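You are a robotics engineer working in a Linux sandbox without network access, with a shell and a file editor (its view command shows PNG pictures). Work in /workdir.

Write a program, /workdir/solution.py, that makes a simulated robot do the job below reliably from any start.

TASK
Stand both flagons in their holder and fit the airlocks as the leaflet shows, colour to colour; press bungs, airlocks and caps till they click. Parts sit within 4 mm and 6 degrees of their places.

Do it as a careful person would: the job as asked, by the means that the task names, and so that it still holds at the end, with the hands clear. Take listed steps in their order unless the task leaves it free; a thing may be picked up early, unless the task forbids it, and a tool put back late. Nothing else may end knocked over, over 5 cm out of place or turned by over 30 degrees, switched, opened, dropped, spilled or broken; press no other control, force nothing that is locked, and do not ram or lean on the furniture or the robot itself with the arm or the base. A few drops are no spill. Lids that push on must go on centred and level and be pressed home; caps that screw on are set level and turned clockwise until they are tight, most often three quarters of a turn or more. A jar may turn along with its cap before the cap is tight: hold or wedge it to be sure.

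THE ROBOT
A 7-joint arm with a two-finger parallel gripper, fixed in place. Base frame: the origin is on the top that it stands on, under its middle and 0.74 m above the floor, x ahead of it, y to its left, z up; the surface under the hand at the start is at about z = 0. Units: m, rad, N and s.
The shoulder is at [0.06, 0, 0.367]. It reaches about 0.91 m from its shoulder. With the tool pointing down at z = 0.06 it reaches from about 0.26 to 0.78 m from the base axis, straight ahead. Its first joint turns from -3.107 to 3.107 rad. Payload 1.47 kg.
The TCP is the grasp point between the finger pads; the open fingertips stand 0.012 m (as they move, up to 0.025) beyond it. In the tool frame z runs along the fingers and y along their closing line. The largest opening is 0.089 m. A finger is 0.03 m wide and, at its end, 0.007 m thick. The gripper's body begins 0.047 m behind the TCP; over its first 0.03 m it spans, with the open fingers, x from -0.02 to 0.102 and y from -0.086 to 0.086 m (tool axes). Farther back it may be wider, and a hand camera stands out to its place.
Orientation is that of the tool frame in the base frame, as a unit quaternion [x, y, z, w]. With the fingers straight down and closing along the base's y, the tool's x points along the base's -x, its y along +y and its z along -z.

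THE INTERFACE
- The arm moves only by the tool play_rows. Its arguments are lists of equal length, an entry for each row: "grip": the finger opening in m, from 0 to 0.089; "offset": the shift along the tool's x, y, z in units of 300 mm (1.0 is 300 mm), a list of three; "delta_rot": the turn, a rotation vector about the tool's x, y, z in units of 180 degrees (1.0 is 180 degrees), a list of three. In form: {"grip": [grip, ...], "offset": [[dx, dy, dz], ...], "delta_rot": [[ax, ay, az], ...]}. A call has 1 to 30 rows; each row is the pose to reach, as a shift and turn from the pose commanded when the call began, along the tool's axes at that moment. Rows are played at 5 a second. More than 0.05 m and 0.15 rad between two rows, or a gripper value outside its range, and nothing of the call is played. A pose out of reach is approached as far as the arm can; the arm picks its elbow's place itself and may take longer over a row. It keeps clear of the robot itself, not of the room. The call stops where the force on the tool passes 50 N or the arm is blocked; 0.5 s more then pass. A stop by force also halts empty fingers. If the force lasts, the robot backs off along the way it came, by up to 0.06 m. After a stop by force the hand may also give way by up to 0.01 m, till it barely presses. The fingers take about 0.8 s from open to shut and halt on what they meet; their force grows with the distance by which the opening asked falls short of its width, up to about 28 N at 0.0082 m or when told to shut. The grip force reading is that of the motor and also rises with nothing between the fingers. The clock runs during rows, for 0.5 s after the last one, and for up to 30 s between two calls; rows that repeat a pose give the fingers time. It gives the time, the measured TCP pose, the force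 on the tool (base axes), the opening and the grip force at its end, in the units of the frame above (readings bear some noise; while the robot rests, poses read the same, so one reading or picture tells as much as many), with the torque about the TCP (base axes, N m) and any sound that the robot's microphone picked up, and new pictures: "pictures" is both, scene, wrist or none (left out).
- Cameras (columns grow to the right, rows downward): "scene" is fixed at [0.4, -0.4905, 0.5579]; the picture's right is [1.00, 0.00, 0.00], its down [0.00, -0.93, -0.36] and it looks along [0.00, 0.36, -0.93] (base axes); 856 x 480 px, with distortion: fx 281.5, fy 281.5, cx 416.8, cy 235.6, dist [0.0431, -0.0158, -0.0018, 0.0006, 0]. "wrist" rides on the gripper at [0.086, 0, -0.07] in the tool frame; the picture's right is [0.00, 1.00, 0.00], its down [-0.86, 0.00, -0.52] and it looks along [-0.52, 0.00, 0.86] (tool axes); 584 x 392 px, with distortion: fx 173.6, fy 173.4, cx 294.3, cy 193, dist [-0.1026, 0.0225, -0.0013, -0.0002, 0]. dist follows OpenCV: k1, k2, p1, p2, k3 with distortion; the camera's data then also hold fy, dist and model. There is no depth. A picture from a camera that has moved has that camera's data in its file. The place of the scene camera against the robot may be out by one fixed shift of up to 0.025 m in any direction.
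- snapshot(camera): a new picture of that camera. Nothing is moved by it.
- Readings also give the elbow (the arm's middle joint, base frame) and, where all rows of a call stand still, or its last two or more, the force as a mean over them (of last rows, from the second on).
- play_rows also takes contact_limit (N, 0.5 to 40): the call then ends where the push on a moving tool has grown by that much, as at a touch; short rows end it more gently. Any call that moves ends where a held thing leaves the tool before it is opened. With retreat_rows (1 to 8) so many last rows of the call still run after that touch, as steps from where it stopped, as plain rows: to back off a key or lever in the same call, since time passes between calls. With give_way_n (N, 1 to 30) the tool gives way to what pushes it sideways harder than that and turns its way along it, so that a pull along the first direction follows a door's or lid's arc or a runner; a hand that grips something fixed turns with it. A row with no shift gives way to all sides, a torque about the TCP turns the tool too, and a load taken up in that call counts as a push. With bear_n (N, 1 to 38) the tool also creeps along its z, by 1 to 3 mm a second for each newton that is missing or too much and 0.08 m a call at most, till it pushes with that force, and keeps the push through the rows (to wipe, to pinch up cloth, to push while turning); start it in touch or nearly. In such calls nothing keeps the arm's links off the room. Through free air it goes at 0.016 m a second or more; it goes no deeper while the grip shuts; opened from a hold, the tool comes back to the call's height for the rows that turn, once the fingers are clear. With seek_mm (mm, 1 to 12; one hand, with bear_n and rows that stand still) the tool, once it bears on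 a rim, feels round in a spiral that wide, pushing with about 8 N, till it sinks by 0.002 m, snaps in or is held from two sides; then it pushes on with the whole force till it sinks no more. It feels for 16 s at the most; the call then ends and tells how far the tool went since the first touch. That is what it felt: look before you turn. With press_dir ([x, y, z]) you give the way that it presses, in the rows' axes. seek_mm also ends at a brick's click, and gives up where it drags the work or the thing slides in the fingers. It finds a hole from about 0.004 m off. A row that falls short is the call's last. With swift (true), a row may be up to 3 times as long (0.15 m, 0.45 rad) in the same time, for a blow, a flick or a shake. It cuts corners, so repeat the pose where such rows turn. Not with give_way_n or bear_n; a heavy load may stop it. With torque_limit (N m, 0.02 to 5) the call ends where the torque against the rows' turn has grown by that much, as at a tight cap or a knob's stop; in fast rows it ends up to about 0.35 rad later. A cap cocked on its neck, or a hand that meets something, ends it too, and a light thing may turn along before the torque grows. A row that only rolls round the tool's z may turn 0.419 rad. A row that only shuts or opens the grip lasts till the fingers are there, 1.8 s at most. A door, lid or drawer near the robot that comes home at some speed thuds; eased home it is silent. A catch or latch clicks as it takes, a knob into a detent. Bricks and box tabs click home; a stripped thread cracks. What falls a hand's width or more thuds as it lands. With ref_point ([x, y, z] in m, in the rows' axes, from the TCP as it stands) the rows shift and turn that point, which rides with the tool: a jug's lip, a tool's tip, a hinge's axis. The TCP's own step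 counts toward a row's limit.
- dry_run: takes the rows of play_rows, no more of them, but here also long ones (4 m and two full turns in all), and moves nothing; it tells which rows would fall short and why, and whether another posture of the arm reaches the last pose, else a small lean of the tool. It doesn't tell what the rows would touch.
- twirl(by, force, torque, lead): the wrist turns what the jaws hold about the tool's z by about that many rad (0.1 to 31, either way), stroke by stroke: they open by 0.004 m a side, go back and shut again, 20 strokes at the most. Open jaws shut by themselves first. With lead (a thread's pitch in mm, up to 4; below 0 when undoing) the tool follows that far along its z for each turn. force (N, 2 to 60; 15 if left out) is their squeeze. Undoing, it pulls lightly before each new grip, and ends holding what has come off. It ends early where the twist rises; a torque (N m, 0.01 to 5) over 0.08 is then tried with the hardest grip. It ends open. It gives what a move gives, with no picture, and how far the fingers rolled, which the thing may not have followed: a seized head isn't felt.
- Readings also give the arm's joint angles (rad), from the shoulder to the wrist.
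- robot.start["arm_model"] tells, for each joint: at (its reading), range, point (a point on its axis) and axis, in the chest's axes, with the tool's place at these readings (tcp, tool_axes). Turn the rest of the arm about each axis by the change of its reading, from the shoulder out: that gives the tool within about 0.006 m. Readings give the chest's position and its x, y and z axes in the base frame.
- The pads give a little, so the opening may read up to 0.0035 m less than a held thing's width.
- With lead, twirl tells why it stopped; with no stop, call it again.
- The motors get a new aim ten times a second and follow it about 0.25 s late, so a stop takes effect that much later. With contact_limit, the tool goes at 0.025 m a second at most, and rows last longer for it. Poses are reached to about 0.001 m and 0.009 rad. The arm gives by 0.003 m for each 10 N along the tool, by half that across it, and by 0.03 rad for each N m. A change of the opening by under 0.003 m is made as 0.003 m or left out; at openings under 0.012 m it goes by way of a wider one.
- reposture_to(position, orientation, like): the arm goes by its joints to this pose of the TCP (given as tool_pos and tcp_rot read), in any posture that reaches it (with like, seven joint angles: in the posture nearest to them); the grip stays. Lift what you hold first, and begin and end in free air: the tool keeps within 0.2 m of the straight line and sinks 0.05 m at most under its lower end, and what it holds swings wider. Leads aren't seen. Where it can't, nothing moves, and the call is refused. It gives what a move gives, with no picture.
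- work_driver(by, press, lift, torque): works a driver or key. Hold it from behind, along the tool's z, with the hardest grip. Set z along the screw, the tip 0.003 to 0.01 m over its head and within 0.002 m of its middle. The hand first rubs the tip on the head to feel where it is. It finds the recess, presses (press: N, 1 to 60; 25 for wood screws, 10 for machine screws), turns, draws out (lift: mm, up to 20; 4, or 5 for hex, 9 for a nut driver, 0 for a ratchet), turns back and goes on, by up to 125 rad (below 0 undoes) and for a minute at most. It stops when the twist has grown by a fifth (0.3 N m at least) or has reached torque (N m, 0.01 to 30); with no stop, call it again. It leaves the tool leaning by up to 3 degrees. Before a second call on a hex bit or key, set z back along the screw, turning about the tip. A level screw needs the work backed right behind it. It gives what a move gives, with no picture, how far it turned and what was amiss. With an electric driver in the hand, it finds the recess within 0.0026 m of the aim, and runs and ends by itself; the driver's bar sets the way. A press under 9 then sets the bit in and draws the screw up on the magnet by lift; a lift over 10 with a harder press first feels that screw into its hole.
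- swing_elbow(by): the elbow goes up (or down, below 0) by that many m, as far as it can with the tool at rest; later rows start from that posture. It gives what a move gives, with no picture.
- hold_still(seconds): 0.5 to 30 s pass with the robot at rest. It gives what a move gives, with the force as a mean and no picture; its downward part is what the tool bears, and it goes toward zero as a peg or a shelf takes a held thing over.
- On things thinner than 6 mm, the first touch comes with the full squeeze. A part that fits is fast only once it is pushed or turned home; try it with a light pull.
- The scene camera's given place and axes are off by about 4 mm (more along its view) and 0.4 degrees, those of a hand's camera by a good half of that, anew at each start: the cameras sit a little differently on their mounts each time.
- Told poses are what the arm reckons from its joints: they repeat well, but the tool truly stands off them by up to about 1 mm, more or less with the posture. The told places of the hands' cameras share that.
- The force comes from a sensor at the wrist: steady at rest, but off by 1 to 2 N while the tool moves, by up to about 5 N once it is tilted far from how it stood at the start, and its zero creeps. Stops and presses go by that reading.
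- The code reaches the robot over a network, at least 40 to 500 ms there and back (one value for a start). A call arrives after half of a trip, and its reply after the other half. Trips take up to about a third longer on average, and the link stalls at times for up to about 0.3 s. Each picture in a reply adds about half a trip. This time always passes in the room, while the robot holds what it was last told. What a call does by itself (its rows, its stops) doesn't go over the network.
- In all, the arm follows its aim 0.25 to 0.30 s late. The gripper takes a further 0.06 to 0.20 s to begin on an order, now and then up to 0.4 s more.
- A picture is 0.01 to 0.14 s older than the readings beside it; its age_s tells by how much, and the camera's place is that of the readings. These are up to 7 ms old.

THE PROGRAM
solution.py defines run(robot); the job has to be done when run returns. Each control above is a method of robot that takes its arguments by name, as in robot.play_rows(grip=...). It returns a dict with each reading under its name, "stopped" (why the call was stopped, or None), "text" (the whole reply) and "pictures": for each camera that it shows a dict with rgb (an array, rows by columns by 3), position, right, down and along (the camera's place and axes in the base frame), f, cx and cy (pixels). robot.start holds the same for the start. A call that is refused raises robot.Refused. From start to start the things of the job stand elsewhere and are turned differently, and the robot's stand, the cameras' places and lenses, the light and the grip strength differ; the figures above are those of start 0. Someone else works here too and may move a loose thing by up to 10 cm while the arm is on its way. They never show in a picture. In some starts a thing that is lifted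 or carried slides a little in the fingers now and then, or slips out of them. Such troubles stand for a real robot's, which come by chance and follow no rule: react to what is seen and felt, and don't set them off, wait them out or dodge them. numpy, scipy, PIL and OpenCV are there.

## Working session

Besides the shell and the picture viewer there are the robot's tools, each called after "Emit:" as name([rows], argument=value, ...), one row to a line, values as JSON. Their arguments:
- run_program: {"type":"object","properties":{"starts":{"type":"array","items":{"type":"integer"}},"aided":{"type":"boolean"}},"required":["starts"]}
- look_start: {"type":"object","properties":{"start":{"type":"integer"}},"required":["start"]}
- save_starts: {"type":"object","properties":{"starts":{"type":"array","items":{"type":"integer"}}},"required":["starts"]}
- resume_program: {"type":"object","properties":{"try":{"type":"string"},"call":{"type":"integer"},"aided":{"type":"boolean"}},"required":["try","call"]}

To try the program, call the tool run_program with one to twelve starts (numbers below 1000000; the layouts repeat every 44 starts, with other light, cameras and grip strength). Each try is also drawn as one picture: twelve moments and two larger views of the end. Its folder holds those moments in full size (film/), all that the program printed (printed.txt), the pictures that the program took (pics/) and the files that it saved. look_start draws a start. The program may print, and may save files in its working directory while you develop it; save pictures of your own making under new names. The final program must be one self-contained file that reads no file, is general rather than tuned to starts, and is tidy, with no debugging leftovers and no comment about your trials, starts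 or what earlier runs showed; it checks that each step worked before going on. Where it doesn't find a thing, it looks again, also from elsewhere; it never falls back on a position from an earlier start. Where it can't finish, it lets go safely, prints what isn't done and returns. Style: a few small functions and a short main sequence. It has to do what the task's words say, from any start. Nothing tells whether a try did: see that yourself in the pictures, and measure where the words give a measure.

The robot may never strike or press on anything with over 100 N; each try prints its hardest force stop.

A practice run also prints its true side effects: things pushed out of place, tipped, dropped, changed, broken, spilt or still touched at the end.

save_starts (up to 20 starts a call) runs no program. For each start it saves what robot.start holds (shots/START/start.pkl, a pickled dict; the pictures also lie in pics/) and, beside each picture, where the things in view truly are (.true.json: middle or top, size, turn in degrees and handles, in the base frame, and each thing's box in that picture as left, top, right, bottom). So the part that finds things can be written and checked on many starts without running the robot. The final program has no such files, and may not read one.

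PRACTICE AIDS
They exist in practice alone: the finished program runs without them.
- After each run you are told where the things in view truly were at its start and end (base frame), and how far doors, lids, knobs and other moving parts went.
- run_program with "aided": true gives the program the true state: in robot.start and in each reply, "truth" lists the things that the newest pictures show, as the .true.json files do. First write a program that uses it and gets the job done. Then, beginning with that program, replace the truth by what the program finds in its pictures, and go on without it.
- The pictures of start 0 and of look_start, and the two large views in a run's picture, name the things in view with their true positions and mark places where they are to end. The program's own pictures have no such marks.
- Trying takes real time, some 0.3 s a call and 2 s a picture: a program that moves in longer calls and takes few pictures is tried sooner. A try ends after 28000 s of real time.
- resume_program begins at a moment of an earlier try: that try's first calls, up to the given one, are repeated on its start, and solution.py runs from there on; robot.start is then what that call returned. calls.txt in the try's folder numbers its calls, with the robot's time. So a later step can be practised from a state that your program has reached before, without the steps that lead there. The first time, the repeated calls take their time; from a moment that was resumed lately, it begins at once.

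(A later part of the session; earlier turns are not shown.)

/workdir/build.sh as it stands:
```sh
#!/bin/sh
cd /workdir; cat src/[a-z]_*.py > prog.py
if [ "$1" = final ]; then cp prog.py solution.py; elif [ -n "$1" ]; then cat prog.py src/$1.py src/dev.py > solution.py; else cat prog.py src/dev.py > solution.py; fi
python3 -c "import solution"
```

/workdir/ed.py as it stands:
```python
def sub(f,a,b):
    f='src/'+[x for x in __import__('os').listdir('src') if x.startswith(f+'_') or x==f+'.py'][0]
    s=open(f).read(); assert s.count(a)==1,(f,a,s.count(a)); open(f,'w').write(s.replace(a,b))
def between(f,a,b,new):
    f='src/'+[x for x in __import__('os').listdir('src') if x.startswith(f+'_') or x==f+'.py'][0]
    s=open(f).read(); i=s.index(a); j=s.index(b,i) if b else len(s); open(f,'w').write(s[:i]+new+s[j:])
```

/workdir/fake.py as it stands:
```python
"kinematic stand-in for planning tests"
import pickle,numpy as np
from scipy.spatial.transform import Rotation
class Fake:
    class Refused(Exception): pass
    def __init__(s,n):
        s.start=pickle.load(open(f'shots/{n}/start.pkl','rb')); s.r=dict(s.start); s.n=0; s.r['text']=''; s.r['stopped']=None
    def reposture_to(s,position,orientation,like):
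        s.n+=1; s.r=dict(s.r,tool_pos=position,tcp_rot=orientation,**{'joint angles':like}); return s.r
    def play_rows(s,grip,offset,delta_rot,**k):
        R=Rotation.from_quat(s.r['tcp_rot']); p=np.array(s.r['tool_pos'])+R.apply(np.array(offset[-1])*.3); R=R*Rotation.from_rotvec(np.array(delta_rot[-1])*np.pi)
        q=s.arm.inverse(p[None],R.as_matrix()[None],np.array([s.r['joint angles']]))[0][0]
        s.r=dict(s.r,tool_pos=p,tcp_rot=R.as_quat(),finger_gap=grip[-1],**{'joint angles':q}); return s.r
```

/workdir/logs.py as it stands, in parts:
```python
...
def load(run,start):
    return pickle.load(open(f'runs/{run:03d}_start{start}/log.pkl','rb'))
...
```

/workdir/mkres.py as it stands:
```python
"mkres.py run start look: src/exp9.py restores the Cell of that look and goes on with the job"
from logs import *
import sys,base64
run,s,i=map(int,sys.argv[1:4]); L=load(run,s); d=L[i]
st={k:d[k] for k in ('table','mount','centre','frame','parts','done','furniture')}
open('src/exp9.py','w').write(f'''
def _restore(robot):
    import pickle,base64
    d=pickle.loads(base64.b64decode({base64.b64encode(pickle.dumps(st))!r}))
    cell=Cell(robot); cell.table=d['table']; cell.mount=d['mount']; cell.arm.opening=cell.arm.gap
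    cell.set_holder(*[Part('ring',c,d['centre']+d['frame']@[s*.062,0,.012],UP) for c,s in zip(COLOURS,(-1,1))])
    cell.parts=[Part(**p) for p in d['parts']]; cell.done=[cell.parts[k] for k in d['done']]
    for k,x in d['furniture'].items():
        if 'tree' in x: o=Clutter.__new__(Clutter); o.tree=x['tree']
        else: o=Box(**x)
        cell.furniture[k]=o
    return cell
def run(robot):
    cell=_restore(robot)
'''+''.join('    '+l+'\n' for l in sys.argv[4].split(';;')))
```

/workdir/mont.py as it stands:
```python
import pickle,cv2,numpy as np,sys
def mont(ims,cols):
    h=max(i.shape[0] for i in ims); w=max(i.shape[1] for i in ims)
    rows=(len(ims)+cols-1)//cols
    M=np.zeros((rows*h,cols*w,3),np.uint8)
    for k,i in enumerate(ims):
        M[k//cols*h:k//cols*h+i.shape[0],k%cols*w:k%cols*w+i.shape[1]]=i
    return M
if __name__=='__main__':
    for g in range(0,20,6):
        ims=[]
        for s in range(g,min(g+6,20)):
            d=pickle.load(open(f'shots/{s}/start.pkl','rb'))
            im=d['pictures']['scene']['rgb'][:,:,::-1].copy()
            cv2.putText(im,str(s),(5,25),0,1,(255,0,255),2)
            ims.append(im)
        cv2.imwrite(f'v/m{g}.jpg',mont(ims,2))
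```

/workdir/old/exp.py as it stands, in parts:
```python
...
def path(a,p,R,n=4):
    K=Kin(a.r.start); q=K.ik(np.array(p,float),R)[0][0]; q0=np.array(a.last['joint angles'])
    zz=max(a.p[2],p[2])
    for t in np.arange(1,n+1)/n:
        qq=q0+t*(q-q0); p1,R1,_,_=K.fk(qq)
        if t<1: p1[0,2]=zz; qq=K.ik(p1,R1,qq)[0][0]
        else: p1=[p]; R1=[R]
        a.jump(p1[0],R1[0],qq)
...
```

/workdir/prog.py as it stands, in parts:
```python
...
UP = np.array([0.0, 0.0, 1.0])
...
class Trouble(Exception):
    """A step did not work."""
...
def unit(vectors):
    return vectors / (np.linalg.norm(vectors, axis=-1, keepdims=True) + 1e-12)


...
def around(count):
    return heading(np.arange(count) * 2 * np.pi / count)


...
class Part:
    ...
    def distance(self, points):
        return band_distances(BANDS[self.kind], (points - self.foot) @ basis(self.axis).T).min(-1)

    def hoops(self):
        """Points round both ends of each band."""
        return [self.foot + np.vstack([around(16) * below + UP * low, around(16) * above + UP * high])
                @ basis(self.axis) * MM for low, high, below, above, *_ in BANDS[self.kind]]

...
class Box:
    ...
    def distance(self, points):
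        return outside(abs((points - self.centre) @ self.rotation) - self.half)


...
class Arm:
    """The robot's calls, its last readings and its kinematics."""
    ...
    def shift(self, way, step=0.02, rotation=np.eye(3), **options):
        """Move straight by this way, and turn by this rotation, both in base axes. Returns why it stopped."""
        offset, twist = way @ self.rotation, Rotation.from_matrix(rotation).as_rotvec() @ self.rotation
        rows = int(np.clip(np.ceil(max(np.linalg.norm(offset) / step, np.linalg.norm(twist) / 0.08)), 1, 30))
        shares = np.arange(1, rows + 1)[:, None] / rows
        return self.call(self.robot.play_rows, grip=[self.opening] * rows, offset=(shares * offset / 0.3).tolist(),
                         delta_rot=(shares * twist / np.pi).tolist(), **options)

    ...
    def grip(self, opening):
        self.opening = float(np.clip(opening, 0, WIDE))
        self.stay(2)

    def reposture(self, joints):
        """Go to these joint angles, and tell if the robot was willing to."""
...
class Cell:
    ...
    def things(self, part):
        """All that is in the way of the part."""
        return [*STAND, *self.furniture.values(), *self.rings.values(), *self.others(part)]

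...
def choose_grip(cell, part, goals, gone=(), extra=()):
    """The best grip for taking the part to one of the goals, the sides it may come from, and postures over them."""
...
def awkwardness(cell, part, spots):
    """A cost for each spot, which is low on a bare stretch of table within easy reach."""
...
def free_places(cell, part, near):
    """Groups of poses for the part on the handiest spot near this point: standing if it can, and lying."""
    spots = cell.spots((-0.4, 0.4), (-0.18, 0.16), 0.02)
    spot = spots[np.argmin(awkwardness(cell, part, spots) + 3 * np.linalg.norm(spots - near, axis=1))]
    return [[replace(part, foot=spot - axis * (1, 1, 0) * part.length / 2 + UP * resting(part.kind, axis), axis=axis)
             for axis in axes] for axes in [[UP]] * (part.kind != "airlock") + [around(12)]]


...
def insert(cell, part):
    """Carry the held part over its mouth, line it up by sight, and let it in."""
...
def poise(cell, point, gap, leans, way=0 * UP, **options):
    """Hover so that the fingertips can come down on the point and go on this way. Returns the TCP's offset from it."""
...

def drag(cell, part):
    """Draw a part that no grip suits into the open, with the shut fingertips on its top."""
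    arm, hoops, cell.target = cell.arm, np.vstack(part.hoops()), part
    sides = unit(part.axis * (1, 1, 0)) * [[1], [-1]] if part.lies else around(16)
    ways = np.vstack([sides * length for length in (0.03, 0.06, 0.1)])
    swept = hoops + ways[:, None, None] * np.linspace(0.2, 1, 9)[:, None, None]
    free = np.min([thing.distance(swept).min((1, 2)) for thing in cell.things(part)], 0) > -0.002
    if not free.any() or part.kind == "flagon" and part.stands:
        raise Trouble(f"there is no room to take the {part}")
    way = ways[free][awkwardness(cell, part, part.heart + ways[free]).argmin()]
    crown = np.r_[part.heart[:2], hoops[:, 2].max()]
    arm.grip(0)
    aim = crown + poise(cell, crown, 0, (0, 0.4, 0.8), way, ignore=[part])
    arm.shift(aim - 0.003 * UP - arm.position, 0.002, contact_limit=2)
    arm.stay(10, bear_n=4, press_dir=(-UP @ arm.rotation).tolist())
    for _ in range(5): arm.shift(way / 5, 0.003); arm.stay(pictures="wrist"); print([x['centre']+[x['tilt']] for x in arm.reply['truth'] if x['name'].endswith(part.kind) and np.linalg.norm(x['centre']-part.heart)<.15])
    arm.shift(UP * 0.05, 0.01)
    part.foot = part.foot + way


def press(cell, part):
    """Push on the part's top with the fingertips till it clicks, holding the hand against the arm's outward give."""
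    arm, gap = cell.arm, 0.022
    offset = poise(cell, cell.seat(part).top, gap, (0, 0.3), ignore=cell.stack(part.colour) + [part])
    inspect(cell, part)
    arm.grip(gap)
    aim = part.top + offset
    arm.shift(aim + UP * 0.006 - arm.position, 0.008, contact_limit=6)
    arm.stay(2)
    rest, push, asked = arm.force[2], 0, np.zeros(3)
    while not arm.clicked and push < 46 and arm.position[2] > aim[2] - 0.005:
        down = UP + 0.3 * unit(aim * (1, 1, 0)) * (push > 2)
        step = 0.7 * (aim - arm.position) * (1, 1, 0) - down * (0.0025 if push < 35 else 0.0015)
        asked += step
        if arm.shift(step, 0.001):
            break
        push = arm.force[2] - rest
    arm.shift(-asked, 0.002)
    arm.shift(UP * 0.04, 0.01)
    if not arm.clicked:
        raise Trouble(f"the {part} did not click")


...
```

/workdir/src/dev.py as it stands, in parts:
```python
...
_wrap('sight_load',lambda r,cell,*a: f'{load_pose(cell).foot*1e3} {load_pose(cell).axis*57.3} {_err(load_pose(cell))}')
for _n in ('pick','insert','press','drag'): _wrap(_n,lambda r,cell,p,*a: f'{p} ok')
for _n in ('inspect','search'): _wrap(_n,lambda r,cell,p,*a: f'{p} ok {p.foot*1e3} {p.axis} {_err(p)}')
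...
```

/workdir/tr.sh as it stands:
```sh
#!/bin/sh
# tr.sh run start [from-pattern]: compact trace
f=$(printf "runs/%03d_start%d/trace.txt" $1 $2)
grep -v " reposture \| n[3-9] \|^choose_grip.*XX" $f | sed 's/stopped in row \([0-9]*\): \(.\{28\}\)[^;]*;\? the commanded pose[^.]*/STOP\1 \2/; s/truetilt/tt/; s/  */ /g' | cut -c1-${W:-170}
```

Emit:
resume_program(try="runs/028_start21", call=56, aided=true)

```text
start 21: the program crashed; ended at 143 s after 0 calls; force stops 0; side effects: none; picture: runs/034_start21/film.png
truly, at the start (base frame, m): flower brew flagon middle [0.34, -0.165, 0.068], turned -72.0 degrees; airlock bell middle [-0.028, -0.601, 0.016], turned 79.0 degrees; root brew flagon middle [0.069, -0.559, 0.068], turned 16.0 degrees; airlock bell middle [0.215, -0.425, 0.016], turned 53.0 degrees; yellow bung middle [0.021, -0.655, 0.014], turned -59.0 degrees; yellow airlock middle [-0.024, -0.458, 0.017], turned -39.0 degrees; yellow airlock cap middle [0.322, -0.447, 0.006], turned 3.0 degrees; red bung middle [0.242, -0.191, 0.014], turned -131.0 degrees; red airlock middle [0.036, -0.353, 0.016], turned -180.0 degrees; red airlock cap middle [0.016, -0.209, 0.006], turned -7.0 degrees; airlock block middle [-0.007, -0.351, 0.017], turned 96.0 degrees
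truly, at the end (base frame, m): airlock bell middle [-0.028, -0.601, 0.016], turned 79.0 degrees; root brew flagon middle [0.069, -0.559, 0.068], turned 16.0 degrees; airlock bell middle [0.215, -0.425, 0.016], turned 53.0 degrees; yellow bung middle [0.021, -0.655, 0.014], turned -59.0 degrees; yellow airlock middle [0.248, -0.555, 0.017], turned 90.0 degrees; yellow airlock cap middle [0.322, -0.447, 0.006], turned 3.0 degrees; red bung middle [0.242, -0.191, 0.014], turned -131.0 degrees; red airlock middle [0.036, -0.353, 0.016], turned -180.0 degrees; red airlock cap middle [0.016, -0.209, 0.006], turned -7.0 degrees; leaf blotter middle [0.063, -0.742, 0.016], turned 180.0 degrees; short slatted rest middle [0.063, -0.785, 0.007], turned 90.0 degrees; airlock block middle [-0.007, -0.351, 0.017], turned 96.0 degrees; corrugated card middle [0.063, -0.828, 0.016], turned 180.0 degrees
Traceback (most recent call last):
  File "solution.py", line 1404, in run
    try: _run(robot)
         ~~~~^^^^^^^
  File "solution.py", line 1339, in run
    cell=_restore(robot)
  File "solution.py", line 1330, in _restore
    cell=Cell(robot); cell.table=d['table']; cell.mount=d['mount']; cell.arm.opening=cell.arm.gap
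  File "solution.py", line 597, in __init__
    self.table = table_hue(robot.start["pictures"]["wrist"])
                           ~~~~~~~~~~~~~~~~~~~~~~~^^^^^^^^^
KeyError: 'wrist'
```

```bash
cd /workdir && W=150 ./tr.sh 34 21 | grep -v "^refine\|LOOK" | head -50
```

```text
real 0 cpu 0
```

```bash
cd /workdir && python3 -c "
from logs import *
print(load(28,21)[14]['t'])"; sed -n '52,58p' runs/028_start21/calls.txt; cat >> mkres.py <<'E'
for l in open(f'runs/{run:03d}_start{s}/calls.txt'):
    w=l.split()
    if w and w[0].isdigit() and abs(float(w[1])-d['t'])<.11: print('resume at call',w[0])
E
python3 mkres.py 28 21 14 "drag(cell,cell.parts[5])" && ./build.sh exp9
```

```text
142.9
52 137.8 s play_rows
53 139.9 s reposture_to
54 142.0 s reposture_to
55 142.9 s play_rows
56 145.1 s reposture_to
57 146.0 s play_rows
58 148.5 s reposture_to
resume at call 55
```

Emit:
resume_program(try="runs/028_start21", call=55, aided=true)

```text
start 21: the program ran to its end; ended at 168 s after 16 calls; force stops 0; side effects: none; picture: runs/035_start21/film.png
truly, at the start (base frame, m): flower brew flagon middle [0.34, -0.165, 0.068], turned -72.0 degrees; airlock bell middle [-0.028, -0.601, 0.016], turned 79.0 degrees; root brew flagon middle [0.069, -0.559, 0.068], turned 16.0 degrees; airlock bell middle [0.215, -0.425, 0.016], turned 53.0 degrees; yellow bung middle [0.021, -0.655, 0.014], turned -59.0 degrees; yellow airlock middle [-0.024, -0.458, 0.017], turned -39.0 degrees; yellow airlock cap middle [0.322, -0.447, 0.006], turned 3.0 degrees; red bung middle [0.242, -0.191, 0.014], turned -131.0 degrees; red airlock middle [0.036, -0.353, 0.016], turned -180.0 degrees; red airlock cap middle [0.016, -0.209, 0.006], turned -7.0 degrees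; airlock block middle [-0.007, -0.351, 0.017], turned 96.0 degrees
truly, at the end (base frame, m): flower brew flagon middle [0.34, -0.165, 0.068], turned -72.0 degrees; airlock bell middle [-0.028, -0.601, 0.016], turned 79.0 degrees; root brew flagon middle [0.069, -0.559, 0.068], turned 16.0 degrees; airlock bell middle [0.215, -0.425, 0.016], turned 53.0 degrees; yellow bung middle [0.021, -0.655, 0.014], turned -59.0 degrees; yellow airlock middle [0.248, -0.555, 0.017], turned 90.0 degrees; yellow airlock cap middle [0.322, -0.447, 0.006], turned 3.0 degrees; red bung middle [0.242, -0.191, 0.014], turned -131.0 degrees; red airlock middle [0.036, -0.342, 0.017], turned -179.0 degrees; airlock block middle [-0.007, -0.351, 0.017], turned 96.0 degrees; airlock leaflet middle [-0.203, -0.382, 0.133], turned 90.0 degrees; leaf blotter middle [0.063, -0.742, 0.016], turned 180.0 degrees
[[0.036, -0.352, 0.017, 91]]
[[0.036, -0.35, 0.017, 91]]
[[0.036, -0.349, 0.016, 90]]
[[0.036, -0.347, 0.019, 94]]
[[0.036, -0.344, 0.022, 100]]
```

```bash
cd /workdir && W=150 ./tr.sh 35 21 | grep -v "^refine\|LOOK" | head -50
```

```text
 1 stay grip p [ 201.4 -550.3 208.6] F [-0.4 -0.1 0. ] gap 0.0 
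 4 shift drag p [ 36.5 -335.9 57.1] F [-0.3 -0.3 0.2] gap 0.0 STOP22 the force on the tool change
 5 stay drag p [ 36.5 -336. 57. ] F [0. 0.6 3. ] gap 0.0 
 6 shift drag p [ 36.2 -331.6 57.2] F [-0.3 -3. 3.9] gap 0.0 
 8 shift drag p [ 36.6 -325.3 57.2] F [-0.1 -2.5 3.9] gap 0.0 
 10 shift drag p [ 36.6 -317.6 57. ] F [-0.3 -0.5 3.6] gap 0.0 
 12 shift drag p [ 36.1 -313.4 57.8] F [ 0.4 -2.5 4.4] gap 0.0 
 14 shift drag p [ 36.4 -309. 59.4] F [ 0.2 -3.2 7.1] gap 0.0 
 16 shift drag p [ 36. -306.1 105.9] F [-0.3 0. 0.3] gap 0.0 
drag red airlock ok
real 32 cpu 1
```

```bash
cd /workdir && python3 - <<'E'
from ed import *
between('g','def drag(','def press(','''def ways_out(cell, part):
    """Short free ways along the table for the part, the best ones first."""
    sides = unit(part.axis * (1, 1, 0)) * [[1], [-1]] if part.lies else around(16)
    ways = np.vstack([sides * length for length in (0.03, 0.06, 0.1)])
    swept = np.vstack(part.hoops()) + ways[:, None, None] * np.linspace(0.2, 1, 9)[:, None, None]
    ways = ways[np.min([thing.distance(swept).min((1, 2)) for thing in cell.things(part)], 0) > -0.002]
    ways, goals = ways[awkwardness(cell, part, part.heart + ways).argsort()[:6]], free_places(cell, part, part.heart)[0]
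    return sorted(ways, key=lambda way: not choose_grip(cell, replace(part, foot=part.foot + way), goals, [part]))


def nudge(cell, part):
    """Push a part that no grip suits into the open with the shut fingertips: from behind, or else by its top."""
    arm, hoops, cell.target = cell.arm, np.vstack(part.hoops()), part
    crown = np.r_[part.heart[:2], hoops[:, 2].max() - 0.002]
    upper = hoops[hoops[:, 2] > crown[2] - 0.006] - crown
    arm.grip(0)
    for behind, way in product((1, 0), [] if part.kind == "flagon" and part.stands else ways_out(cell, part)):
        point = crown + behind * (unit(way) * ((upper @ unit(way)).min() - 0.018) - 0.006 * UP)
        way = way + behind * 0.008 * unit(way)
        with suppress(Trouble):
            aim = point + poise(cell, point, 0, (0, 0.4, 0.8), way, ignore=[part])
            arm.shift(aim - arm.position, 0.002, contact_limit=8)
            arm.shift(way, 0.004, contact_limit=12)
            part.foot = part.foot + (arm.position - aim) * (1, 1, 0)
            return arm.shift(UP * 0.05, 0.01)
    raise Trouble(f"there is no room to take the {part}")


''')
sub('z','    drag(cell, part)\n','    nudge(cell, part)\n')
sub('dev',"'press','drag'","'press','nudge'")
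E
./build.sh; cat > t_nudge.py <<'E'
from logs import *
import prog,sys,time
from fake import Fake
for s,cell,k in pickle.load(open(sys.argv[1],'rb')):
    r=Fake(s); cell.arm=Arm(r); r.arm=cell.arm; p=cell.parts[k]; f=p.foot.copy(); t=time.time()
    home=np.array([np.arctan2(cell.centre[1],cell.centre[0]),.2,0,1.8,0,1.14,0]); cell.arm.reposture(home)
    try:
        nudge(cell,p); print(s,'moved',(p.foot-f)*1e3,'along %.0f'%((p.foot-f)@p.axis*1e3),'z %.0f'%(cell.arm.position[2]*1e3-50),'grip',any(choose_grip(cell,p,g) for g in free_places(cell,p,p.heart)),'%.0fs'%(time.time()-t))
    except Trouble as e: print(s,e)
E
timeout 500 python3 t_nudge.py v/bad1.pkl;  python3 mkres.py 28 21 14 "nudge(cell,cell.parts[5]);;search(cell,cell.parts[5]);;fetch(cell,cell.parts[5])" && ./build.sh exp9
```

```text
27 there is no room to take the red airlock
22 moved [-26.456 -27.278   0.   ] along 38 z 50 grip False 8s
21 there is no room to take the yellow airlock
29 there is no room to take the red airlock
17 moved [-36.949   8.876   0.   ] along 38 z 50 grip True 12s
2 moved [ -5.698 -37.57    0.   ] along -38 z 50 grip True 15s
resume at call 55
```

Emit:
resume_program(try="runs/028_start21", call=55, aided=true)

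```text
start 21: the program ran to its end; ended at 270 s after 51 calls; force stops 0; side effects: brew root lock is still touched; picture: runs/036_start21/film.png
truly, at the start (base frame, m): flower brew flagon middle [0.34, -0.165, 0.068], turned -72.0 degrees; airlock bell middle [-0.028, -0.601, 0.016], turned 79.0 degrees; root brew flagon middle [0.069, -0.559, 0.068], turned 16.0 degrees; airlock bell middle [0.215, -0.425, 0.016], turned 53.0 degrees; yellow bung middle [0.021, -0.655, 0.014], turned -59.0 degrees; yellow airlock middle [-0.024, -0.458, 0.017], turned -39.0 degrees; yellow airlock cap middle [0.322, -0.447, 0.006], turned 3.0 degrees; red bung middle [0.242, -0.191, 0.014], turned -131.0 degrees; red airlock middle [0.036, -0.353, 0.016], turned -180.0 degrees; red airlock cap middle [0.016, -0.209, 0.006], turned -7.0 degrees; airlock block middle [-0.007, -0.351, 0.017], turned 96.0 degrees
truly, at the end (base frame, m): flower brew flagon middle [0.34, -0.165, 0.068], turned -72.0 degrees; airlock bell middle [-0.028, -0.601, 0.016], turned 79.0 degrees; root brew flagon middle [0.069, -0.559, 0.068], turned 16.0 degrees; airlock bell middle [0.215, -0.425, 0.016], turned 53.0 degrees; yellow bung middle [0.021, -0.655, 0.014], turned -59.0 degrees; yellow airlock middle [0.248, -0.555, 0.017], turned 90.0 degrees; yellow airlock cap middle [0.322, -0.447, 0.006], turned 3.0 degrees; red bung middle [0.242, -0.191, 0.014], turned -131.0 degrees; red airlock middle [0.295, -0.31, 0.067], turned 59.0 degrees; red airlock cap middle [0.016, -0.209, 0.006], turned -7.0 degrees; airlock block middle [-0.007, -0.351, 0.017], turned 96.0 degrees
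```

```bash
cd /workdir && W=150 ./tr.sh 36 21 | grep -v "^refine\|LOOK" | head -50
```

```text
 1 stay grip p [ 201.4 -550.3 208.6] F [-0.2 -0.2 0. ] gap 0.0 
choose_grip red airlock lean 0 flip -1 low 0.037 play 0.015 cost 10.5
choose_grip red airlock lean 0 flip -1 low 0.037 play 0.015 cost 8.3
choose_grip red airlock lean 0 flip -1 low 0.037 play 0.015 cost 12.8
 4 shift nudge p [ 36.2 -378.2 49.8] F [ 0. -0.6 0.2] gap 0.0 
 5 shift nudge p [ 35.8 -340.1 50.5] F [ 0. -0.8 -0.1] gap 0.0 
 6 shift nudge p [ 36.5 -339.7 99.8] F [ 0.1 -0.2 0.2] gap 0.0 
nudge red airlock ok
search red airlock ok [ 41. -353.9 16.9] [-0.1 1. 0. ] err [ 0.5 -0.3 1.1] tt 90
choose_grip red airlock none
choose_grip red airlock lean 0 flip 1 low 0.037 play 0.015 cost 8.7
choose_grip red airlock lean 0 flip 1 low 0.037 play 0.015 cost 8.7
choose_grip red airlock lean 0 flip 1 low 0.037 play 0.015 cost 8.7
 17 stay grip p [ 27.4 -318.8 209.5] F [-0.5 -0.1 0.2] gap 88.7 
 20 shift close_in p [ 37.1 -316.6 65.4] F [ 0. 0. -0.1] gap 88.7 
 22 shift close_in p [ 36.4 -317. 29.5] F [-0.2 -0.3 -0.9] gap 88.7 
 23 stay grip p [ 36.6 -316.5 29.4] F [-0.3 0. -0.1] gap 73.9 
 24 shift pick p [ 36.5 -316.1 79.3] F [-0.5 -0.5 -0.2] gap 73.9 
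pick red airlock ok
choose_grip red airlock lean 60 flip 1 low 0.04 play 0.022 cost 0.2
choose_grip red airlock lean 60 flip 1 low 0.04 play 0.022 cost 1.5
choose_grip red airlock lean 75 flip -1 low 0.04 play 0.022 cost 1.7
choose_grip red airlock lean 90 flip -1 low 0.04 play 0.022 cost 0.3
choose_grip red airlock lean 60 flip -1 low 0.04 play 0.022 cost 2.3
choose_grip red airlock lean 75 flip -1 low 0.04 play 0.022 cost 0.9
choose_grip red airlock lean 60 flip -1 low 0.04 play 0.022 cost 1.9
choose_grip red airlock lean 60 flip -1 low 0.04 play 0.022 cost 1.5
choose_grip red airlock lean 60 flip -1 low 0.04 play 0.022 cost 1.8
choose_grip red airlock lean 60 flip 1 low 0.04 play 0.022 cost 0.4
choose_grip red airlock lean 60 flip 1 low 0.04 play 0.022 cost 0.4
choose_grip red airlock lean 60 flip 1 low 0.04 play 0.022 cost 0.2
 28 shift put_down p [ 290.9 -316.4 28.2] F [-1. 0.1 -0.1] gap 73.9 STOP28 the force on the tool change
 29 stay grip p [ 291.8 -315.1 28.1] F [-0.7 -0.3 0.1] gap 78.1 
 30 stay grip p [ 291.7 -315.2 28.1] F [-0.5 -0.3 0.1] gap 88.0 
 31 shift release p [ 291. -314.7 77.6] F [ 0. -0.4 -0.3] gap 88.0 
put_down ok
search red airlock ok [ 326.9 -328.6 17. ] [-0.9 0.5 0. ] err [-0.1 -0. 0.4] tt 90
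choose_grip red airlock lean 60 flip 1 low 0.04 play 0.022 cost 0.8
choose_grip red airlock lean 60 flip 1 low 0.04 play 0.022 cost 0.8
 42 stay grip p [ 264.1 -333.3 210.1] F [-0.1 0. 0.1] gap 56.0 
 47 shift close_in p [ 270.1 -295.4 66.6] F [-0.3 0.2 0. ] gap 56.0 
 49 shift close_in p [ 271.5 -296.1 32. ] F [-0.6 -0.3 0. ] gap 56.0 
 50 stay grip p [ 271.6 -296. 32. ] F [-0.4 -0.1 0.4] gap 33.6 
 51 shift pick p [ 271.1 -295.5 82. ] F [-0.1 -0.1 -0.3] gap 33.6 
pick red airlock ok
real 132 cpu 31
```

```bash
cd /workdir && cat > /tmp/n.py <<'E'
import sys; sys.path.insert(0,'/workdir')
from logs import *
import prog
from fake import Fake
for s,cell,k in pickle.load(open('v/bad1.pkl','rb')):
    if s not in (27,21,29,22): continue
    r=Fake(s); cell.arm=Arm(r); r.arm=cell.arm; p=cell.parts[k]
    print(s,(p.foot-cell.centre)@cell.frame,p.axis@cell.frame)
    names={id(v):k for k,v in cell.furniture.items()}
    for sg in (1,-1):
        for l in (.03,.06,.1):
            sw=np.vstack(p.hoops())+sg*l*p.axis*np.linspace(.2,1,9)[:,None,None]
            print('  ',sg,l,[(names.get(id(t),str(t)[:14]),round(t.distance(sw).min()*1e3)) for t in cell.things(p) if t.distance(sw).min()<0])
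E
timeout 300 python3 /tmp/n.py
```

```text
27 [0.048 0.039 0.017] [0.456 0.89  0.   ]
   1 0.03 [('block', -3), ('red ring', -2)]
   1 0.06 [('block', -3)]
   1 0.1 [('block', -3), ('red bell', -1)]
   -1 0.03 [('board', -11), ('block', -3), ('red ring', -4)]
   -1 0.06 [('board', -12), ('red ring', -4)]
   -1 0.1 [('board', -12), ('red ring', -4)]
22 [-0.063  0.055  0.017] [-0.718  0.696  0.   ]
   1 0.03 [('block', 0)]
   1 0.06 [('red flagon', -20)]
   1 0.1 [('red flagon', -22)]
   -1 0.03 [('board', -4), ('block', -1), ('yellow ring', -4)]
   -1 0.06 [('board', -12), ('yellow ring', -4)]
   -1 0.1 [('board', -12), ('yellow ring', -4)]
21 [0.022 0.148 0.017] [0.651 0.759 0.   ]
   1 0.03 [('leaflet', -13), ('clutter', -4)]
   1 0.06 [('leaflet', -34), ('clutter', -4)]
   1 0.1 [('leaflet', -50), ('clutter', -4)]
   -1 0.03 [('block', -17), ('clutter', -3)]
   -1 0.06 [('block', -24)]
   -1 0.1 [('block', -24)]
29 [-0.043  0.161  0.017] [0.95  0.313 0.   ]
   1 0.03 [('leaflet', -11), ('clutter', -4)]
   1 0.06 [('leaflet', -21), ('clutter', -4)]
   1 0.1 [('leaflet', -35), ('clutter', -4)]
   -1 0.03 [('block', -4), ('clutter', -3)]
   -1 0.06 [('block', -9), ('clutter', -3)]
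   -1 0.1 [('block', -10), ('clutter', -2)]
```

```bash
cd /workdir && python3 - <<'E'
from ed import *
sub('g','''    sides = unit(part.axis * (1, 1, 0)) * [[1], [-1]] if part.lies else around(16)
''','''    sides = around(32)[abs(around(32) @ part.axis) > 0.7] if part.lies else around(16)
''')
sub('g','''0) > -0.002]
    ways, goals = ways[awkwardness(cell, part, part.heart + ways).argsort()[:6]], free_places(cell, part, part.heart)[0]
''','''0) > -0.004]
    cost = awkwardness(cell, part, part.heart + ways) - 10 * abs(unit(ways) @ part.axis)
    ways, goals = ways[cost.argsort()[:6]], free_places(cell, part, part.heart)[0]
''')
sub('g','Short free ways along the table for the part, the best ones first.','Short free ways along the table on which the part does not roll, the best ones first.')
E
./build.sh; timeout 500 python3 t_nudge.py v/bad1.pkl
```

```text
27 moved [-31.596  21.112   0.   ] along 38 z 50 grip True 25s
22 moved [-21.112 -31.596   0.   ] along 37 z 50 grip True 23s
21 moved [  21.07  -105.925    0.   ] along -85 z 50 grip True 20s
29 moved [-68.   0.   0.] along -65 z 53 grip True 17s
17 moved [-105.925  -21.07     0.   ] along 98 z 50 grip True 13s
2 moved [  -0. -108.    0.] along -107 z 50 grip True 16s
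```

Emit:
run_program(starts=[63,70,84,87,88,95,101,111,112,115,118,130], aided=true)

```text
start 63: the program ran to its end; ended at 695 s after 347 calls; force stops 0; side effects: none; picture: runs/037_start63/film.png
truly, at the start (base frame, m): flower brew flagon middle [0.205, -0.27, 0.068], turned 131.0 degrees; airlock bell middle [0.258, -0.593, 0.016], turned -128.0 degrees; root brew flagon middle [0.154, -0.666, 0.068], turned -104.0 degrees; airlock bell middle [0.21, -0.366, 0.016], turned -44.0 degrees; yellow bung middle [0.022, -0.751, 0.014], turned -21.0 degrees; yellow airlock middle [0.018, -0.579, 0.017], turned 36.0 degrees; yellow airlock cap middle [0.249, -0.758, 0.006], turned 62.0 degrees; red bung middle [-0.081, -0.509, 0.014], turned 169.0 degrees; red airlock middle [0.001, -0.654, 0.017], turned -29.0 degrees; red airlock cap middle [-0.032, -0.245, 0.006], turned 103.0 degrees; airlock leaflet middle [-0.218, -0.392, 0.133], turned 89.0 degrees; airlock block middle [-0.017, -0.46, 0.017], turned 90.0 degrees
truly, at the end (base frame, m): flower brew flagon middle [0.107, -0.522, 0.08], turned 154.0 degrees; root brew flagon middle [0.107, -0.399, 0.08], turned -172.0 degrees; airlock bell middle [0.107, -0.398, 0.196], turned -90.0 degrees; yellow bung middle [0.107, -0.522, 0.147], turned -60.0 degrees; yellow airlock middle [0.107, -0.522, 0.177], turned -6.0 degrees; yellow airlock cap middle [0.107, -0.522, 0.212], turned 2.0 degrees; red bung middle [0.107, -0.399, 0.147], turned -139.0 degrees; red airlock middle [0.107, -0.399, 0.177], turned -31.0 degrees; red airlock cap middle [0.107, -0.399, 0.212], turned -179.0 degrees; airlock block middle [-0.017, -0.46, 0.017], turned 90.0 degrees; airlock leaflet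 middle [-0.218, -0.392, 0.133], turned 89.0 degrees
Setback: the yellow airlock did not click.
Both flagons stand in the holder with their airlocks fitted.

start 70: the program did not end by itself; ended at 41 s after 26 calls; force stops 0; side effects: none; picture: runs/037_start70/film.png
truly, at the start (base frame, m): flower brew flagon middle [0.237, -0.136, 0.068], turned 174.0 degrees; airlock bell middle [0.483, 0.331, 0.016], turned -154.0 degrees; root brew flagon middle [0.626, 0.26, 0.068], turned 70.0 degrees; airlock bell middle [0.286, 0.008, 0.016], turned -21.0 degrees; yellow bung middle [0.754, 0.13, 0.014], turned -99.0 degrees; yellow airlock middle [0.401, 0.17, 0.017], turned -151.0 degrees; yellow airlock cap middle [0.434, 0.39, 0.006], turned 94.0 degrees; red bung middle [0.417, -0.073, 0.014], turned 122.0 degrees; red airlock middle [0.48, 0.036, 0.017], turned -47.0 degrees; red airlock cap middle [0.286, 0.161, 0.006], turned 44.0 degrees; airlock block middle [0.514, -0.005, 0.017], turned -135.0 degrees; airlock leaflet middle [0.611, -0.143, 0.133], turned -135.0 degrees; leaf blotter middle [0.728, 0.322, 0.016], turned -45.0 degrees
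truly, at the end (base frame, m): flower brew flagon middle [0.237, -0.136, 0.068], turned 174.0 degrees; airlock bell middle [0.483, 0.331, 0.016], turned -154.0 degrees; root brew flagon middle [0.626, 0.26, 0.068], turned 70.0 degrees; airlock bell middle [0.286, 0.008, 0.016], turned -21.0 degrees; yellow bung middle [0.754, 0.13, 0.014], turned -99.0 degrees; yellow airlock middle [0.401, 0.17, 0.017], turned -151.0 degrees; yellow airlock cap middle [0.434, 0.39, 0.006], turned 94.0 degrees; red bung middle [0.417, -0.073, 0.014], turned 122.0 degrees; red airlock middle [0.48, 0.036, 0.017], turned -47.0 degrees; red airlock cap middle [0.286, 0.161, 0.006], turned 44.0 degrees; airlock block middle [0.514, -0.005, 0.017], turned -135.0 degrees; airlock leaflet middle [0.611, -0.143, 0.133], turned -135.0 degrees

start 84: the program ran to its end; ended at 1013 s after 479 calls; force stops 0; side effects: none; picture: runs/037_start84/film.png
truly, at the start (base frame, m): flower brew flagon middle [0.28, 0.226, 0.068], turned -105.0 degrees; airlock bell middle [0.166, 0.599, 0.016], turned -129.0 degrees; root brew flagon middle [0.076, 0.603, 0.068], turned -159.0 degrees; airlock bell middle [0.417, 0.326, 0.016], turned -75.0 degrees; yellow bung middle [0.156, 0.507, 0.014], turned -2.0 degrees; yellow airlock middle [0.426, 0.498, 0.017], turned -100.0 degrees; yellow airlock cap middle [0.284, 0.615, 0.006], turned 160.0 degrees; red bung middle [0.152, 0.238, 0.014], turned -132.0 degrees; red airlock middle [0.354, 0.425, 0.017], turned 171.0 degrees; red airlock cap middle [0.144, 0.355, 0.006], turned -135.0 degrees; airlock block middle [0.37, 0.523, 0.017], turned -78.0 degrees
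truly, at the end (base frame, m): flower brew flagon middle [0.242, 0.523, 0.08], turned -21.0 degrees; root brew flagon middle [0.243, 0.398, 0.08], turned 141.0 degrees; yellow bung middle [0.242, 0.523, 0.147], turned -1.0 degrees; yellow airlock middle [0.242, 0.523, 0.177], turned -19.0 degrees; yellow airlock cap middle [0.242, 0.523, 0.212], turned -73.0 degrees; red bung middle [0.243, 0.398, 0.147], turned -10.0 degrees; red airlock middle [0.243, 0.398, 0.177], turned 179.0 degrees; red airlock cap middle [0.243, 0.398, 0.212], turned -143.0 degrees; airlock block middle [0.37, 0.523, 0.017], turned -78.0 degrees; airlock leaflet middle [0.579, 0.432, 0.133], turned -89.0 degrees
Setback: the yellow bell is not where it was.
Both flagons stand in the holder with their airlocks fitted.

start 87: the program ran to its end; ended at 694 s after 338 calls; force stops 0; side effects: none; picture: runs/037_start87/film.png
truly, at the start (base frame, m): flower brew flagon middle [0.248, -0.049, 0.068], turned 128.0 degrees; airlock bell middle [0.441, -0.538, 0.016], turned -165.0 degrees; root brew flagon middle [0.599, -0.233, 0.068], turned -23.0 degrees; airlock bell middle [0.359, -0.094, 0.016], turned 86.0 degrees; yellow bung middle [0.441, -0.421, 0.014], turned 28.0 degrees; yellow airlock middle [0.334, -0.284, 0.016], turned -142.0 degrees; yellow airlock cap middle [0.469, -0.14, 0.006], turned 54.0 degrees; red bung middle [0.23, -0.252, 0.014], turned -140.0 degrees; red airlock middle [0.334, -0.423, 0.017], turned 117.0 degrees; red airlock cap middle [0.34, -0.008, 0.006], turned 173.0 degrees; airlock block middle [0.327, -0.344, 0.017], turned 134.0 degrees
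truly, at the end (base frame, m): flower brew flagon middle [0.446, -0.292, 0.08], turned 30.0 degrees; airlock bell middle [0.359, -0.205, 0.196], turned -115.0 degrees; root brew flagon middle [0.358, -0.205, 0.08], turned -83.0 degrees; yellow bung middle [0.446, -0.292, 0.147], turned 13.0 degrees; yellow airlock middle [0.446, -0.292, 0.177], turned -91.0 degrees; yellow airlock cap middle [0.446, -0.292, 0.212], turned 1.0 degrees; red bung middle [0.358, -0.205, 0.147], turned -138.0 degrees; red airlock middle [0.358, -0.205, 0.177], turned 51.0 degrees; red airlock cap middle [0.358, -0.205, 0.212], turned 91.0 degrees; airlock block middle [0.327, -0.344, 0.017], turned 134.0 degrees; airlock leaflet middle [0.169, -0.481, 0.133], turned 135.0 degrees
Both flagons stand in the holder with their airlocks fitted.

start 88: the program ran to its end; ended at 642 s after 342 calls; force stops 0; side effects: none; picture: runs/037_start88/film.png
truly, at the start (base frame, m): flower brew flagon middle [0.085, -0.208, 0.068], turned 80.0 degrees; airlock bell middle [0.378, -0.687, 0.016], turned 60.0 degrees; root brew flagon middle [0.366, -0.392, 0.068], turned 82.0 degrees; airlock bell middle [0.174, -0.023, 0.016], turned -180.0 degrees; yellow bung middle [0.107, -0.585, 0.014], turned 141.0 degrees; yellow airlock middle [0.305, -0.183, 0.017], turned -81.0 degrees; yellow airlock cap middle [0.262, -0.657, 0.006], turned -21.0 degrees; red bung middle [0.353, -0.517, 0.014], turned -120.0 degrees; red airlock middle [0.267, -0.652, 0.028], turned -95.0 degrees; red airlock cap middle [0.381, -0.242, 0.006], turned -62.0 degrees
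truly, at the end (base frame, m): flower brew flagon middle [0.209, -0.472, 0.08], turned 155.0 degrees; root brew flagon middle [0.208, -0.349, 0.08], turned 79.0 degrees; yellow bung middle [0.209, -0.472, 0.147], turned 140.0 degrees; yellow airlock middle [0.209, -0.472, 0.177], turned -163.0 degrees; yellow airlock cap middle [0.209, -0.472, 0.212], turned -66.0 degrees; red bung middle [0.208, -0.349, 0.147], turned -172.0 degrees; red airlock middle [0.208, -0.349, 0.177], turned -149.0 degrees; red airlock cap middle [0.208, -0.349, 0.212], turned -114.0 degrees; airlock block middle [0.083, -0.41, 0.017], turned 90.0 degrees; airlock leaflet middle [-0.126, -0.414, 0.133], turned 90.0 degrees
Setback: the red flagon is not where it was.
Both flagons stand in the holder with their airlocks fitted.

start 95: the program ran to its end; ended at 749 s after 387 calls; force stops 0; side effects: none; picture: runs/037_start95/film.png
truly, at the start (base frame, m): flower brew flagon middle [0.428, -0.003, 0.068], turned 52.0 degrees; airlock bell middle [0.389, -0.319, 0.016], turned 139.0 degrees; root brew flagon middle [0.507, -0.39, 0.068], turned -59.0 degrees; airlock bell middle [0.332, 0.077, 0.016], turned 116.0 degrees; yellow bung middle [0.672, -0.185, 0.014], turned 89.0 degrees; yellow airlock middle [0.342, -0.149, 0.049], turned 49.0 degrees; yellow airlock cap middle [0.388, -0.418, 0.006], turned -116.0 degrees; red bung middle [0.212, -0.159, 0.014], turned -42.0 degrees; red airlock middle [0.275, -0.194, 0.051], turned 86.0 degrees; red airlock cap middle [0.496, -0.111, 0.006], turned -43.0 degrees
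truly, at the end (base frame, m): flower brew flagon middle [0.444, -0.222, 0.08], turned 52.0 degrees; airlock bell middle [0.356, -0.132, 0.196], turned 132.0 degrees; root brew flagon middle [0.358, -0.135, 0.08], turned -56.0 degrees; airlock bell middle [0.444, -0.223, 0.196], turned 45.0 degrees; yellow bung middle [0.444, -0.222, 0.147], turned 90.0 degrees; yellow airlock middle [0.444, -0.222, 0.177], turned 115.0 degrees; yellow airlock cap middle [0.444, -0.222, 0.212], turned -70.0 degrees; red bung middle [0.358, -0.135, 0.147], turned 17.0 degrees; red airlock middle [0.358, -0.135, 0.177], turned 124.0 degrees; red airlock cap middle [0.358, -0.135, 0.212], turned 165.0 degrees; airlock block middle [0.294, -0.226, 0.017], turned 120.0 degrees; airlock leaflet middle [0.136, -0.387, 0.133], turned 137.0 degrees
Setback: the red cap did not go in.
Both flagons stand in the holder with their airlocks fitted.

start 101: the program ran to its end; ended at 829 s after 451 calls; force stops 0; side effects: none; picture: runs/037_start101/film.png
truly, at the start (base frame, m): flower brew flagon middle [0.388, -0.294, 0.068], turned -108.0 degrees; airlock bell middle [0.302, -0.693, 0.016], turned 175.0 degrees; root brew flagon middle [0.078, -0.594, 0.068], turned -89.0 degrees; airlock bell middle [0.304, -0.368, 0.016], turned 63.0 degrees; yellow bung middle [0.235, -0.637, 0.014], turned 61.0 degrees; yellow airlock middle [0.14, -0.394, 0.017], turned 180.0 degrees; yellow airlock cap middle [0.363, -0.498, 0.006], turned -79.0 degrees; red bung middle [0.259, -0.235, 0.014], turned -18.0 degrees; red airlock middle [0.189, -0.494, 0.049], turned -38.0 degrees; red airlock cap middle [0.139, -0.197, 0.006], turned 94.0 degrees
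truly, at the end (base frame, m): flower brew flagon middle [0.208, -0.472, 0.08], turned -100.0 degrees; root brew flagon middle [0.207, -0.348, 0.08], turned -81.0 degrees; yellow bung middle [0.208, -0.472, 0.147], turned 79.0 degrees; yellow airlock middle [0.208, -0.472, 0.177], turned 19.0 degrees; yellow airlock cap middle [0.208, -0.472, 0.212], turned -124.0 degrees; red bung middle [0.207, -0.348, 0.147], turned -16.0 degrees; red airlock middle [0.207, -0.348, 0.177], turned -2.0 degrees; red airlock cap middle [0.207, -0.348, 0.212], turned 79.0 degrees; airlock block middle [0.097, -0.412, 0.017], turned 94.0 degrees; airlock leaflet middle [-0.105, -0.373, 0.133], turned 88.0 degrees
Setback: the red bung did not come up (stopped in row 5: the held thing left the tool; the commanded pose is now the measured one).
Setback: the yellow airlock did not click.
Setback: the yellow airlock did not click.
Both flagons stand in the holder with their airlocks fitted.

start 111: the program ran to its end; ended at 793 s after 345 calls; force stops 0; side effects: none; picture: runs/037_start111/film.png
truly, at the start (base frame, m): flower brew flagon middle [0.678, -0.459, 0.068], turned -159.0 degrees; airlock bell middle [0.179, -0.186, 0.016], turned -97.0 degrees; root brew flagon middle [0.352, 0.042, 0.068], turned 60.0 degrees; airlock bell middle [0.386, -0.189, 0.016], turned 78.0 degrees; yellow bung middle [0.384, 0.205, 0.014], turned 66.0 degrees; yellow airlock middle [0.523, -0.119, 0.029], turned -37.0 degrees; yellow airlock cap middle [0.316, -0.156, 0.006], turned -12.0 degrees; red bung middle [0.357, -0.308, 0.014], turned -132.0 degrees; red airlock middle [0.48, 0.06, 0.017], turned 32.0 degrees; red airlock cap middle [0.469, -0.233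, 0.006], turned 179.0 degrees; airlock block middle [0.571, -0.052, 0.017], turned -45.0 degrees
truly, at the end (base frame, m): flower brew flagon middle [0.437, -0.097, 0.08], turned 164.0 degrees; airlock bell middle [0.436, -0.098, 0.196], turned -105.0 degrees; root brew flagon middle [0.526, -0.185, 0.08], turned 60.0 degrees; airlock bell middle [0.527, -0.185, 0.196], turned 119.0 degrees; yellow bung middle [0.437, -0.097, 0.147], turned -17.0 degrees; yellow airlock middle [0.437, -0.097, 0.177], turned -90.0 degrees; yellow airlock cap middle [0.437, -0.097, 0.212], turned -27.0 degrees; red bung middle [0.526, -0.185, 0.147], turned -94.0 degrees; red airlock middle [0.526, -0.185, 0.177], turned -120.0 degrees; red airlock cap middle [0.526, -0.185, 0.212], turned 179.0 degrees; airlock block middle [0.571, -0.052, 0.017], turned -45.0 degrees; airlock leaflet middle [0.771, 0.016, 0.133], turned -39.0 degrees
Both flagons stand in the holder with their airlocks fitted.

start 112: the program ran to its end; ended at 696 s after 376 calls; force stops 0; side effects: none; picture: runs/037_start112/film.png
truly, at the start (base frame, m): flower brew flagon middle [0.132, -0.262, 0.068], turned 56.0 degrees; airlock bell middle [0.283, -0.716, 0.016], turned 154.0 degrees; root brew flagon middle [0.1, -0.681, 0.068], turned -162.0 degrees; airlock bell middle [0.299, -0.466, 0.016], turned 73.0 degrees; yellow bung middle [0.218, -0.681, 0.014], turned 59.0 degrees; yellow airlock middle [0.3, -0.354, 0.017], turned 28.0 degrees; yellow airlock cap middle [0.393, -0.478, 0.006], turned -133.0 degrees; red bung middle [0.354, -0.266, 0.014], turned 69.0 degrees; red airlock middle [0.116, -0.432, 0.017], turned 107.0 degrees; red airlock cap middle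 [0.28, -0.313, 0.006], turned -6.0 degrees; airlock leaflet middle [-0.106, -0.514, 0.133], turned 97.0 degrees; airlock block middle [0.1, -0.524, 0.017], turned 76.0 degrees
truly, at the end (base frame, m): flower brew flagon middle [0.208, -0.522, 0.08], turned -11.0 degrees; airlock bell middle [0.208, -0.522, 0.196], turned 120.0 degrees; root brew flagon middle [0.209, -0.398, 0.08], turned 153.0 degrees; airlock bell middle [0.209, -0.399, 0.196], turned 38.0 degrees; yellow bung middle [0.208, -0.522, 0.147], turned 30.0 degrees; yellow airlock middle [0.208, -0.522, 0.177], turned -151.0 degrees; yellow airlock cap middle [0.208, -0.522, 0.212], turned -170.0 degrees; red bung middle [0.209, -0.398, 0.147], turned 74.0 degrees; red airlock middle [0.209, -0.398, 0.177], turned 164.0 degrees; red airlock cap middle [0.209, -0.398, 0.212], turned -21.0 degrees; airlock block middle [0.1, -0.524, 0.017], turned 76.0 degrees; airlock leaflet middle [-0.106, -0.514, 0.133], turned 97.0 degrees
Both flagons stand in the holder with their airlocks fitted.

start 115: the program ran to its end; ended at 693 s after 312 calls; force stops 0; side effects: none; picture: runs/037_start115/film.png
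truly, at the start (base frame, m): flower brew flagon middle [0.19, -0.126, 0.068], turned 113.0 degrees; airlock bell middle [0.299, -0.414, 0.016], turned 16.0 degrees; root brew flagon middle [0.149, -0.621, 0.068], turned -57.0 degrees; airlock bell middle [0.031, -0.248, 0.016], turned 144.0 degrees; yellow bung middle [0.395, -0.575, 0.014], turned -84.0 degrees; yellow airlock middle [0.18, -0.554, 0.017], turned 94.0 degrees; yellow airlock cap middle [0.023, -0.475, 0.006], turned 177.0 degrees; red bung middle [0.381, -0.258, 0.014], turned -44.0 degrees; red airlock middle [0.148, -0.255, 0.027], turned -131.0 degrees; red airlock cap middle [0.089, -0.468, 0.006], turned 126.0 degrees; airlock block middle [0.083, -0.36, 0.017], turned 90.0 degrees; airlock leaflet middle [-0.121, -0.36, 0.133], turned 90.0 degrees
truly, at the end (base frame, m): flower brew flagon middle [0.208, -0.421, 0.08], turned 151.0 degrees; airlock bell middle [0.208, -0.421, 0.196], turned 0.0 degrees; root brew flagon middle [0.208, -0.298, 0.08], turned 23.0 degrees; airlock bell middle [0.209, -0.298, 0.196], turned 120.0 degrees; yellow bung middle [0.208, -0.421, 0.147], turned -101.0 degrees; yellow airlock middle [0.208, -0.421, 0.177], turned 161.0 degrees; yellow airlock cap middle [0.208, -0.421, 0.212], turned -138.0 degrees; red bung middle [0.208, -0.298, 0.147], turned -37.0 degrees; red airlock middle [0.208, -0.298, 0.177], turned 4.0 degrees; red airlock cap middle [0.208, -0.298, 0.212], turned 111.0 degrees; airlock block middle [0.083, -0.36, 0.017], turned 90.0 degrees; airlock leaflet middle [-0.121, -0.36, 0.133], turned 90.0 degrees
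Both flagons stand in the holder with their airlocks fitted.

start 118: the program ran to its end; ended at 882 s after 425 calls; force stops 0; side effects: none; picture: runs/037_start118/film.png
truly, at the start (base frame, m): flower brew flagon middle [0.231, -0.194, 0.068], turned -57.0 degrees; airlock bell middle [0.538, -0.079, 0.016], turned 67.0 degrees; root brew flagon middle [0.663, -0.299, 0.068], turned -124.0 degrees; airlock bell middle [0.402, -0.013, 0.016], turned -94.0 degrees; yellow bung middle [0.491, -0.445, 0.014], turned 133.0 degrees; yellow airlock middle [0.316, -0.131, 0.017], turned 142.0 degrees; yellow airlock cap middle [0.633, -0.449, 0.006], turned -118.0 degrees; red bung middle [0.288, 0.004, 0.014], turned 88.0 degrees; red airlock middle [0.49, -0.277, 0.049], turned -10.0 degrees; red airlock cap middle [0.474, -0.115, 0.006], turned 150.0 degrees; airlock block middle [0.349, -0.302, 0.017], turned 135.0 degrees
truly, at the end (base frame, m): flower brew flagon middle [0.482, -0.258, 0.08], turned 21.0 degrees; airlock bell middle [0.482, -0.259, 0.196], turned 65.0 degrees; root brew flagon middle [0.394, -0.17, 0.08], turned 156.0 degrees; airlock bell middle [0.393, -0.17, 0.196], turned -149.0 degrees; yellow bung middle [0.482, -0.258, 0.147], turned 126.0 degrees; yellow airlock middle [0.482, -0.258, 0.177], turned 32.0 degrees; yellow airlock cap middle [0.482, -0.258, 0.212], turned -155.0 degrees; red bung middle [0.394, -0.17, 0.147], turned 103.0 degrees; red airlock middle [0.394, -0.17, 0.177], turned 1.0 degrees; red airlock cap middle [0.394, -0.17, 0.212], turned 82.0 degrees; airlock block middle [0.349, -0.302, 0.017], turned 135.0 degrees; airlock leaflet middle [0.296, -0.52, 0.133], turned 136.0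 degrees
Setback: the arm was stopped on its way (the held thing left the tool; the commanded pose is now the measured one).
Setback: the red cap is not where it was.
Both flagons stand in the holder with their airlocks fitted.

start 130: the program ran to its end; ended at 722 s after 343 calls; force stops 0; side effects: none; picture: runs/037_start130/film.png
truly, at the start (base frame, m): flower brew flagon middle [0.378, -0.043, 0.068], turned -41.0 degrees; airlock bell middle [0.468, -0.143, 0.016], turned 129.0 degrees; root brew flagon middle [0.346, -0.423, 0.068], turned 155.0 degrees; airlock bell middle [0.202, -0.02, 0.016], turned 105.0 degrees; yellow bung middle [0.585, -0.282, 0.014], turned -161.0 degrees; yellow airlock middle [0.471, -0.251, 0.017], turned 125.0 degrees; yellow airlock cap middle [0.403, -0.332, 0.006], turned 55.0 degrees; red bung middle [0.309, 0.062, 0.014], turned 35.0 degrees; red airlock middle [0.372, -0.222, 0.033], turned 93.0 degrees; red airlock cap middle [0.162, -0.279, 0.006], turned 41.0 degrees; airlock leaflet middle [0.109, -0.438, 0.133], turned 135.0 degrees; airlock block middle [0.242, -0.267, 0.017], turned 135.0 degrees
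truly, at the end (base frame, m): flower brew flagon middle [0.374, -0.222, 0.08], turned -94.0 degrees; root brew flagon middle [0.287, -0.136, 0.08], turned -70.0 degrees; airlock bell middle [0.288, -0.136, 0.196], turned 132.0 degrees; yellow bung middle [0.374, -0.222, 0.147], turned 148.0 degrees; yellow airlock middle [0.374, -0.222, 0.177], turned 75.0 degrees; yellow airlock cap middle [0.374, -0.222, 0.212], turned 93.0 degrees; red bung middle [0.287, -0.136, 0.147], turned -11.0 degrees; red airlock middle [0.287, -0.136, 0.177], turned -124.0 degrees; red airlock cap middle [0.287, -0.136, 0.212], turned -17.0 degrees; airlock block middle [0.242, -0.267, 0.017], turned 135.0 degrees; airlock leaflet middle [0.109, -0.438, 0.133], turned 135.0 degrees
Both flagons stand in the holder with their airlocks fitted.
```

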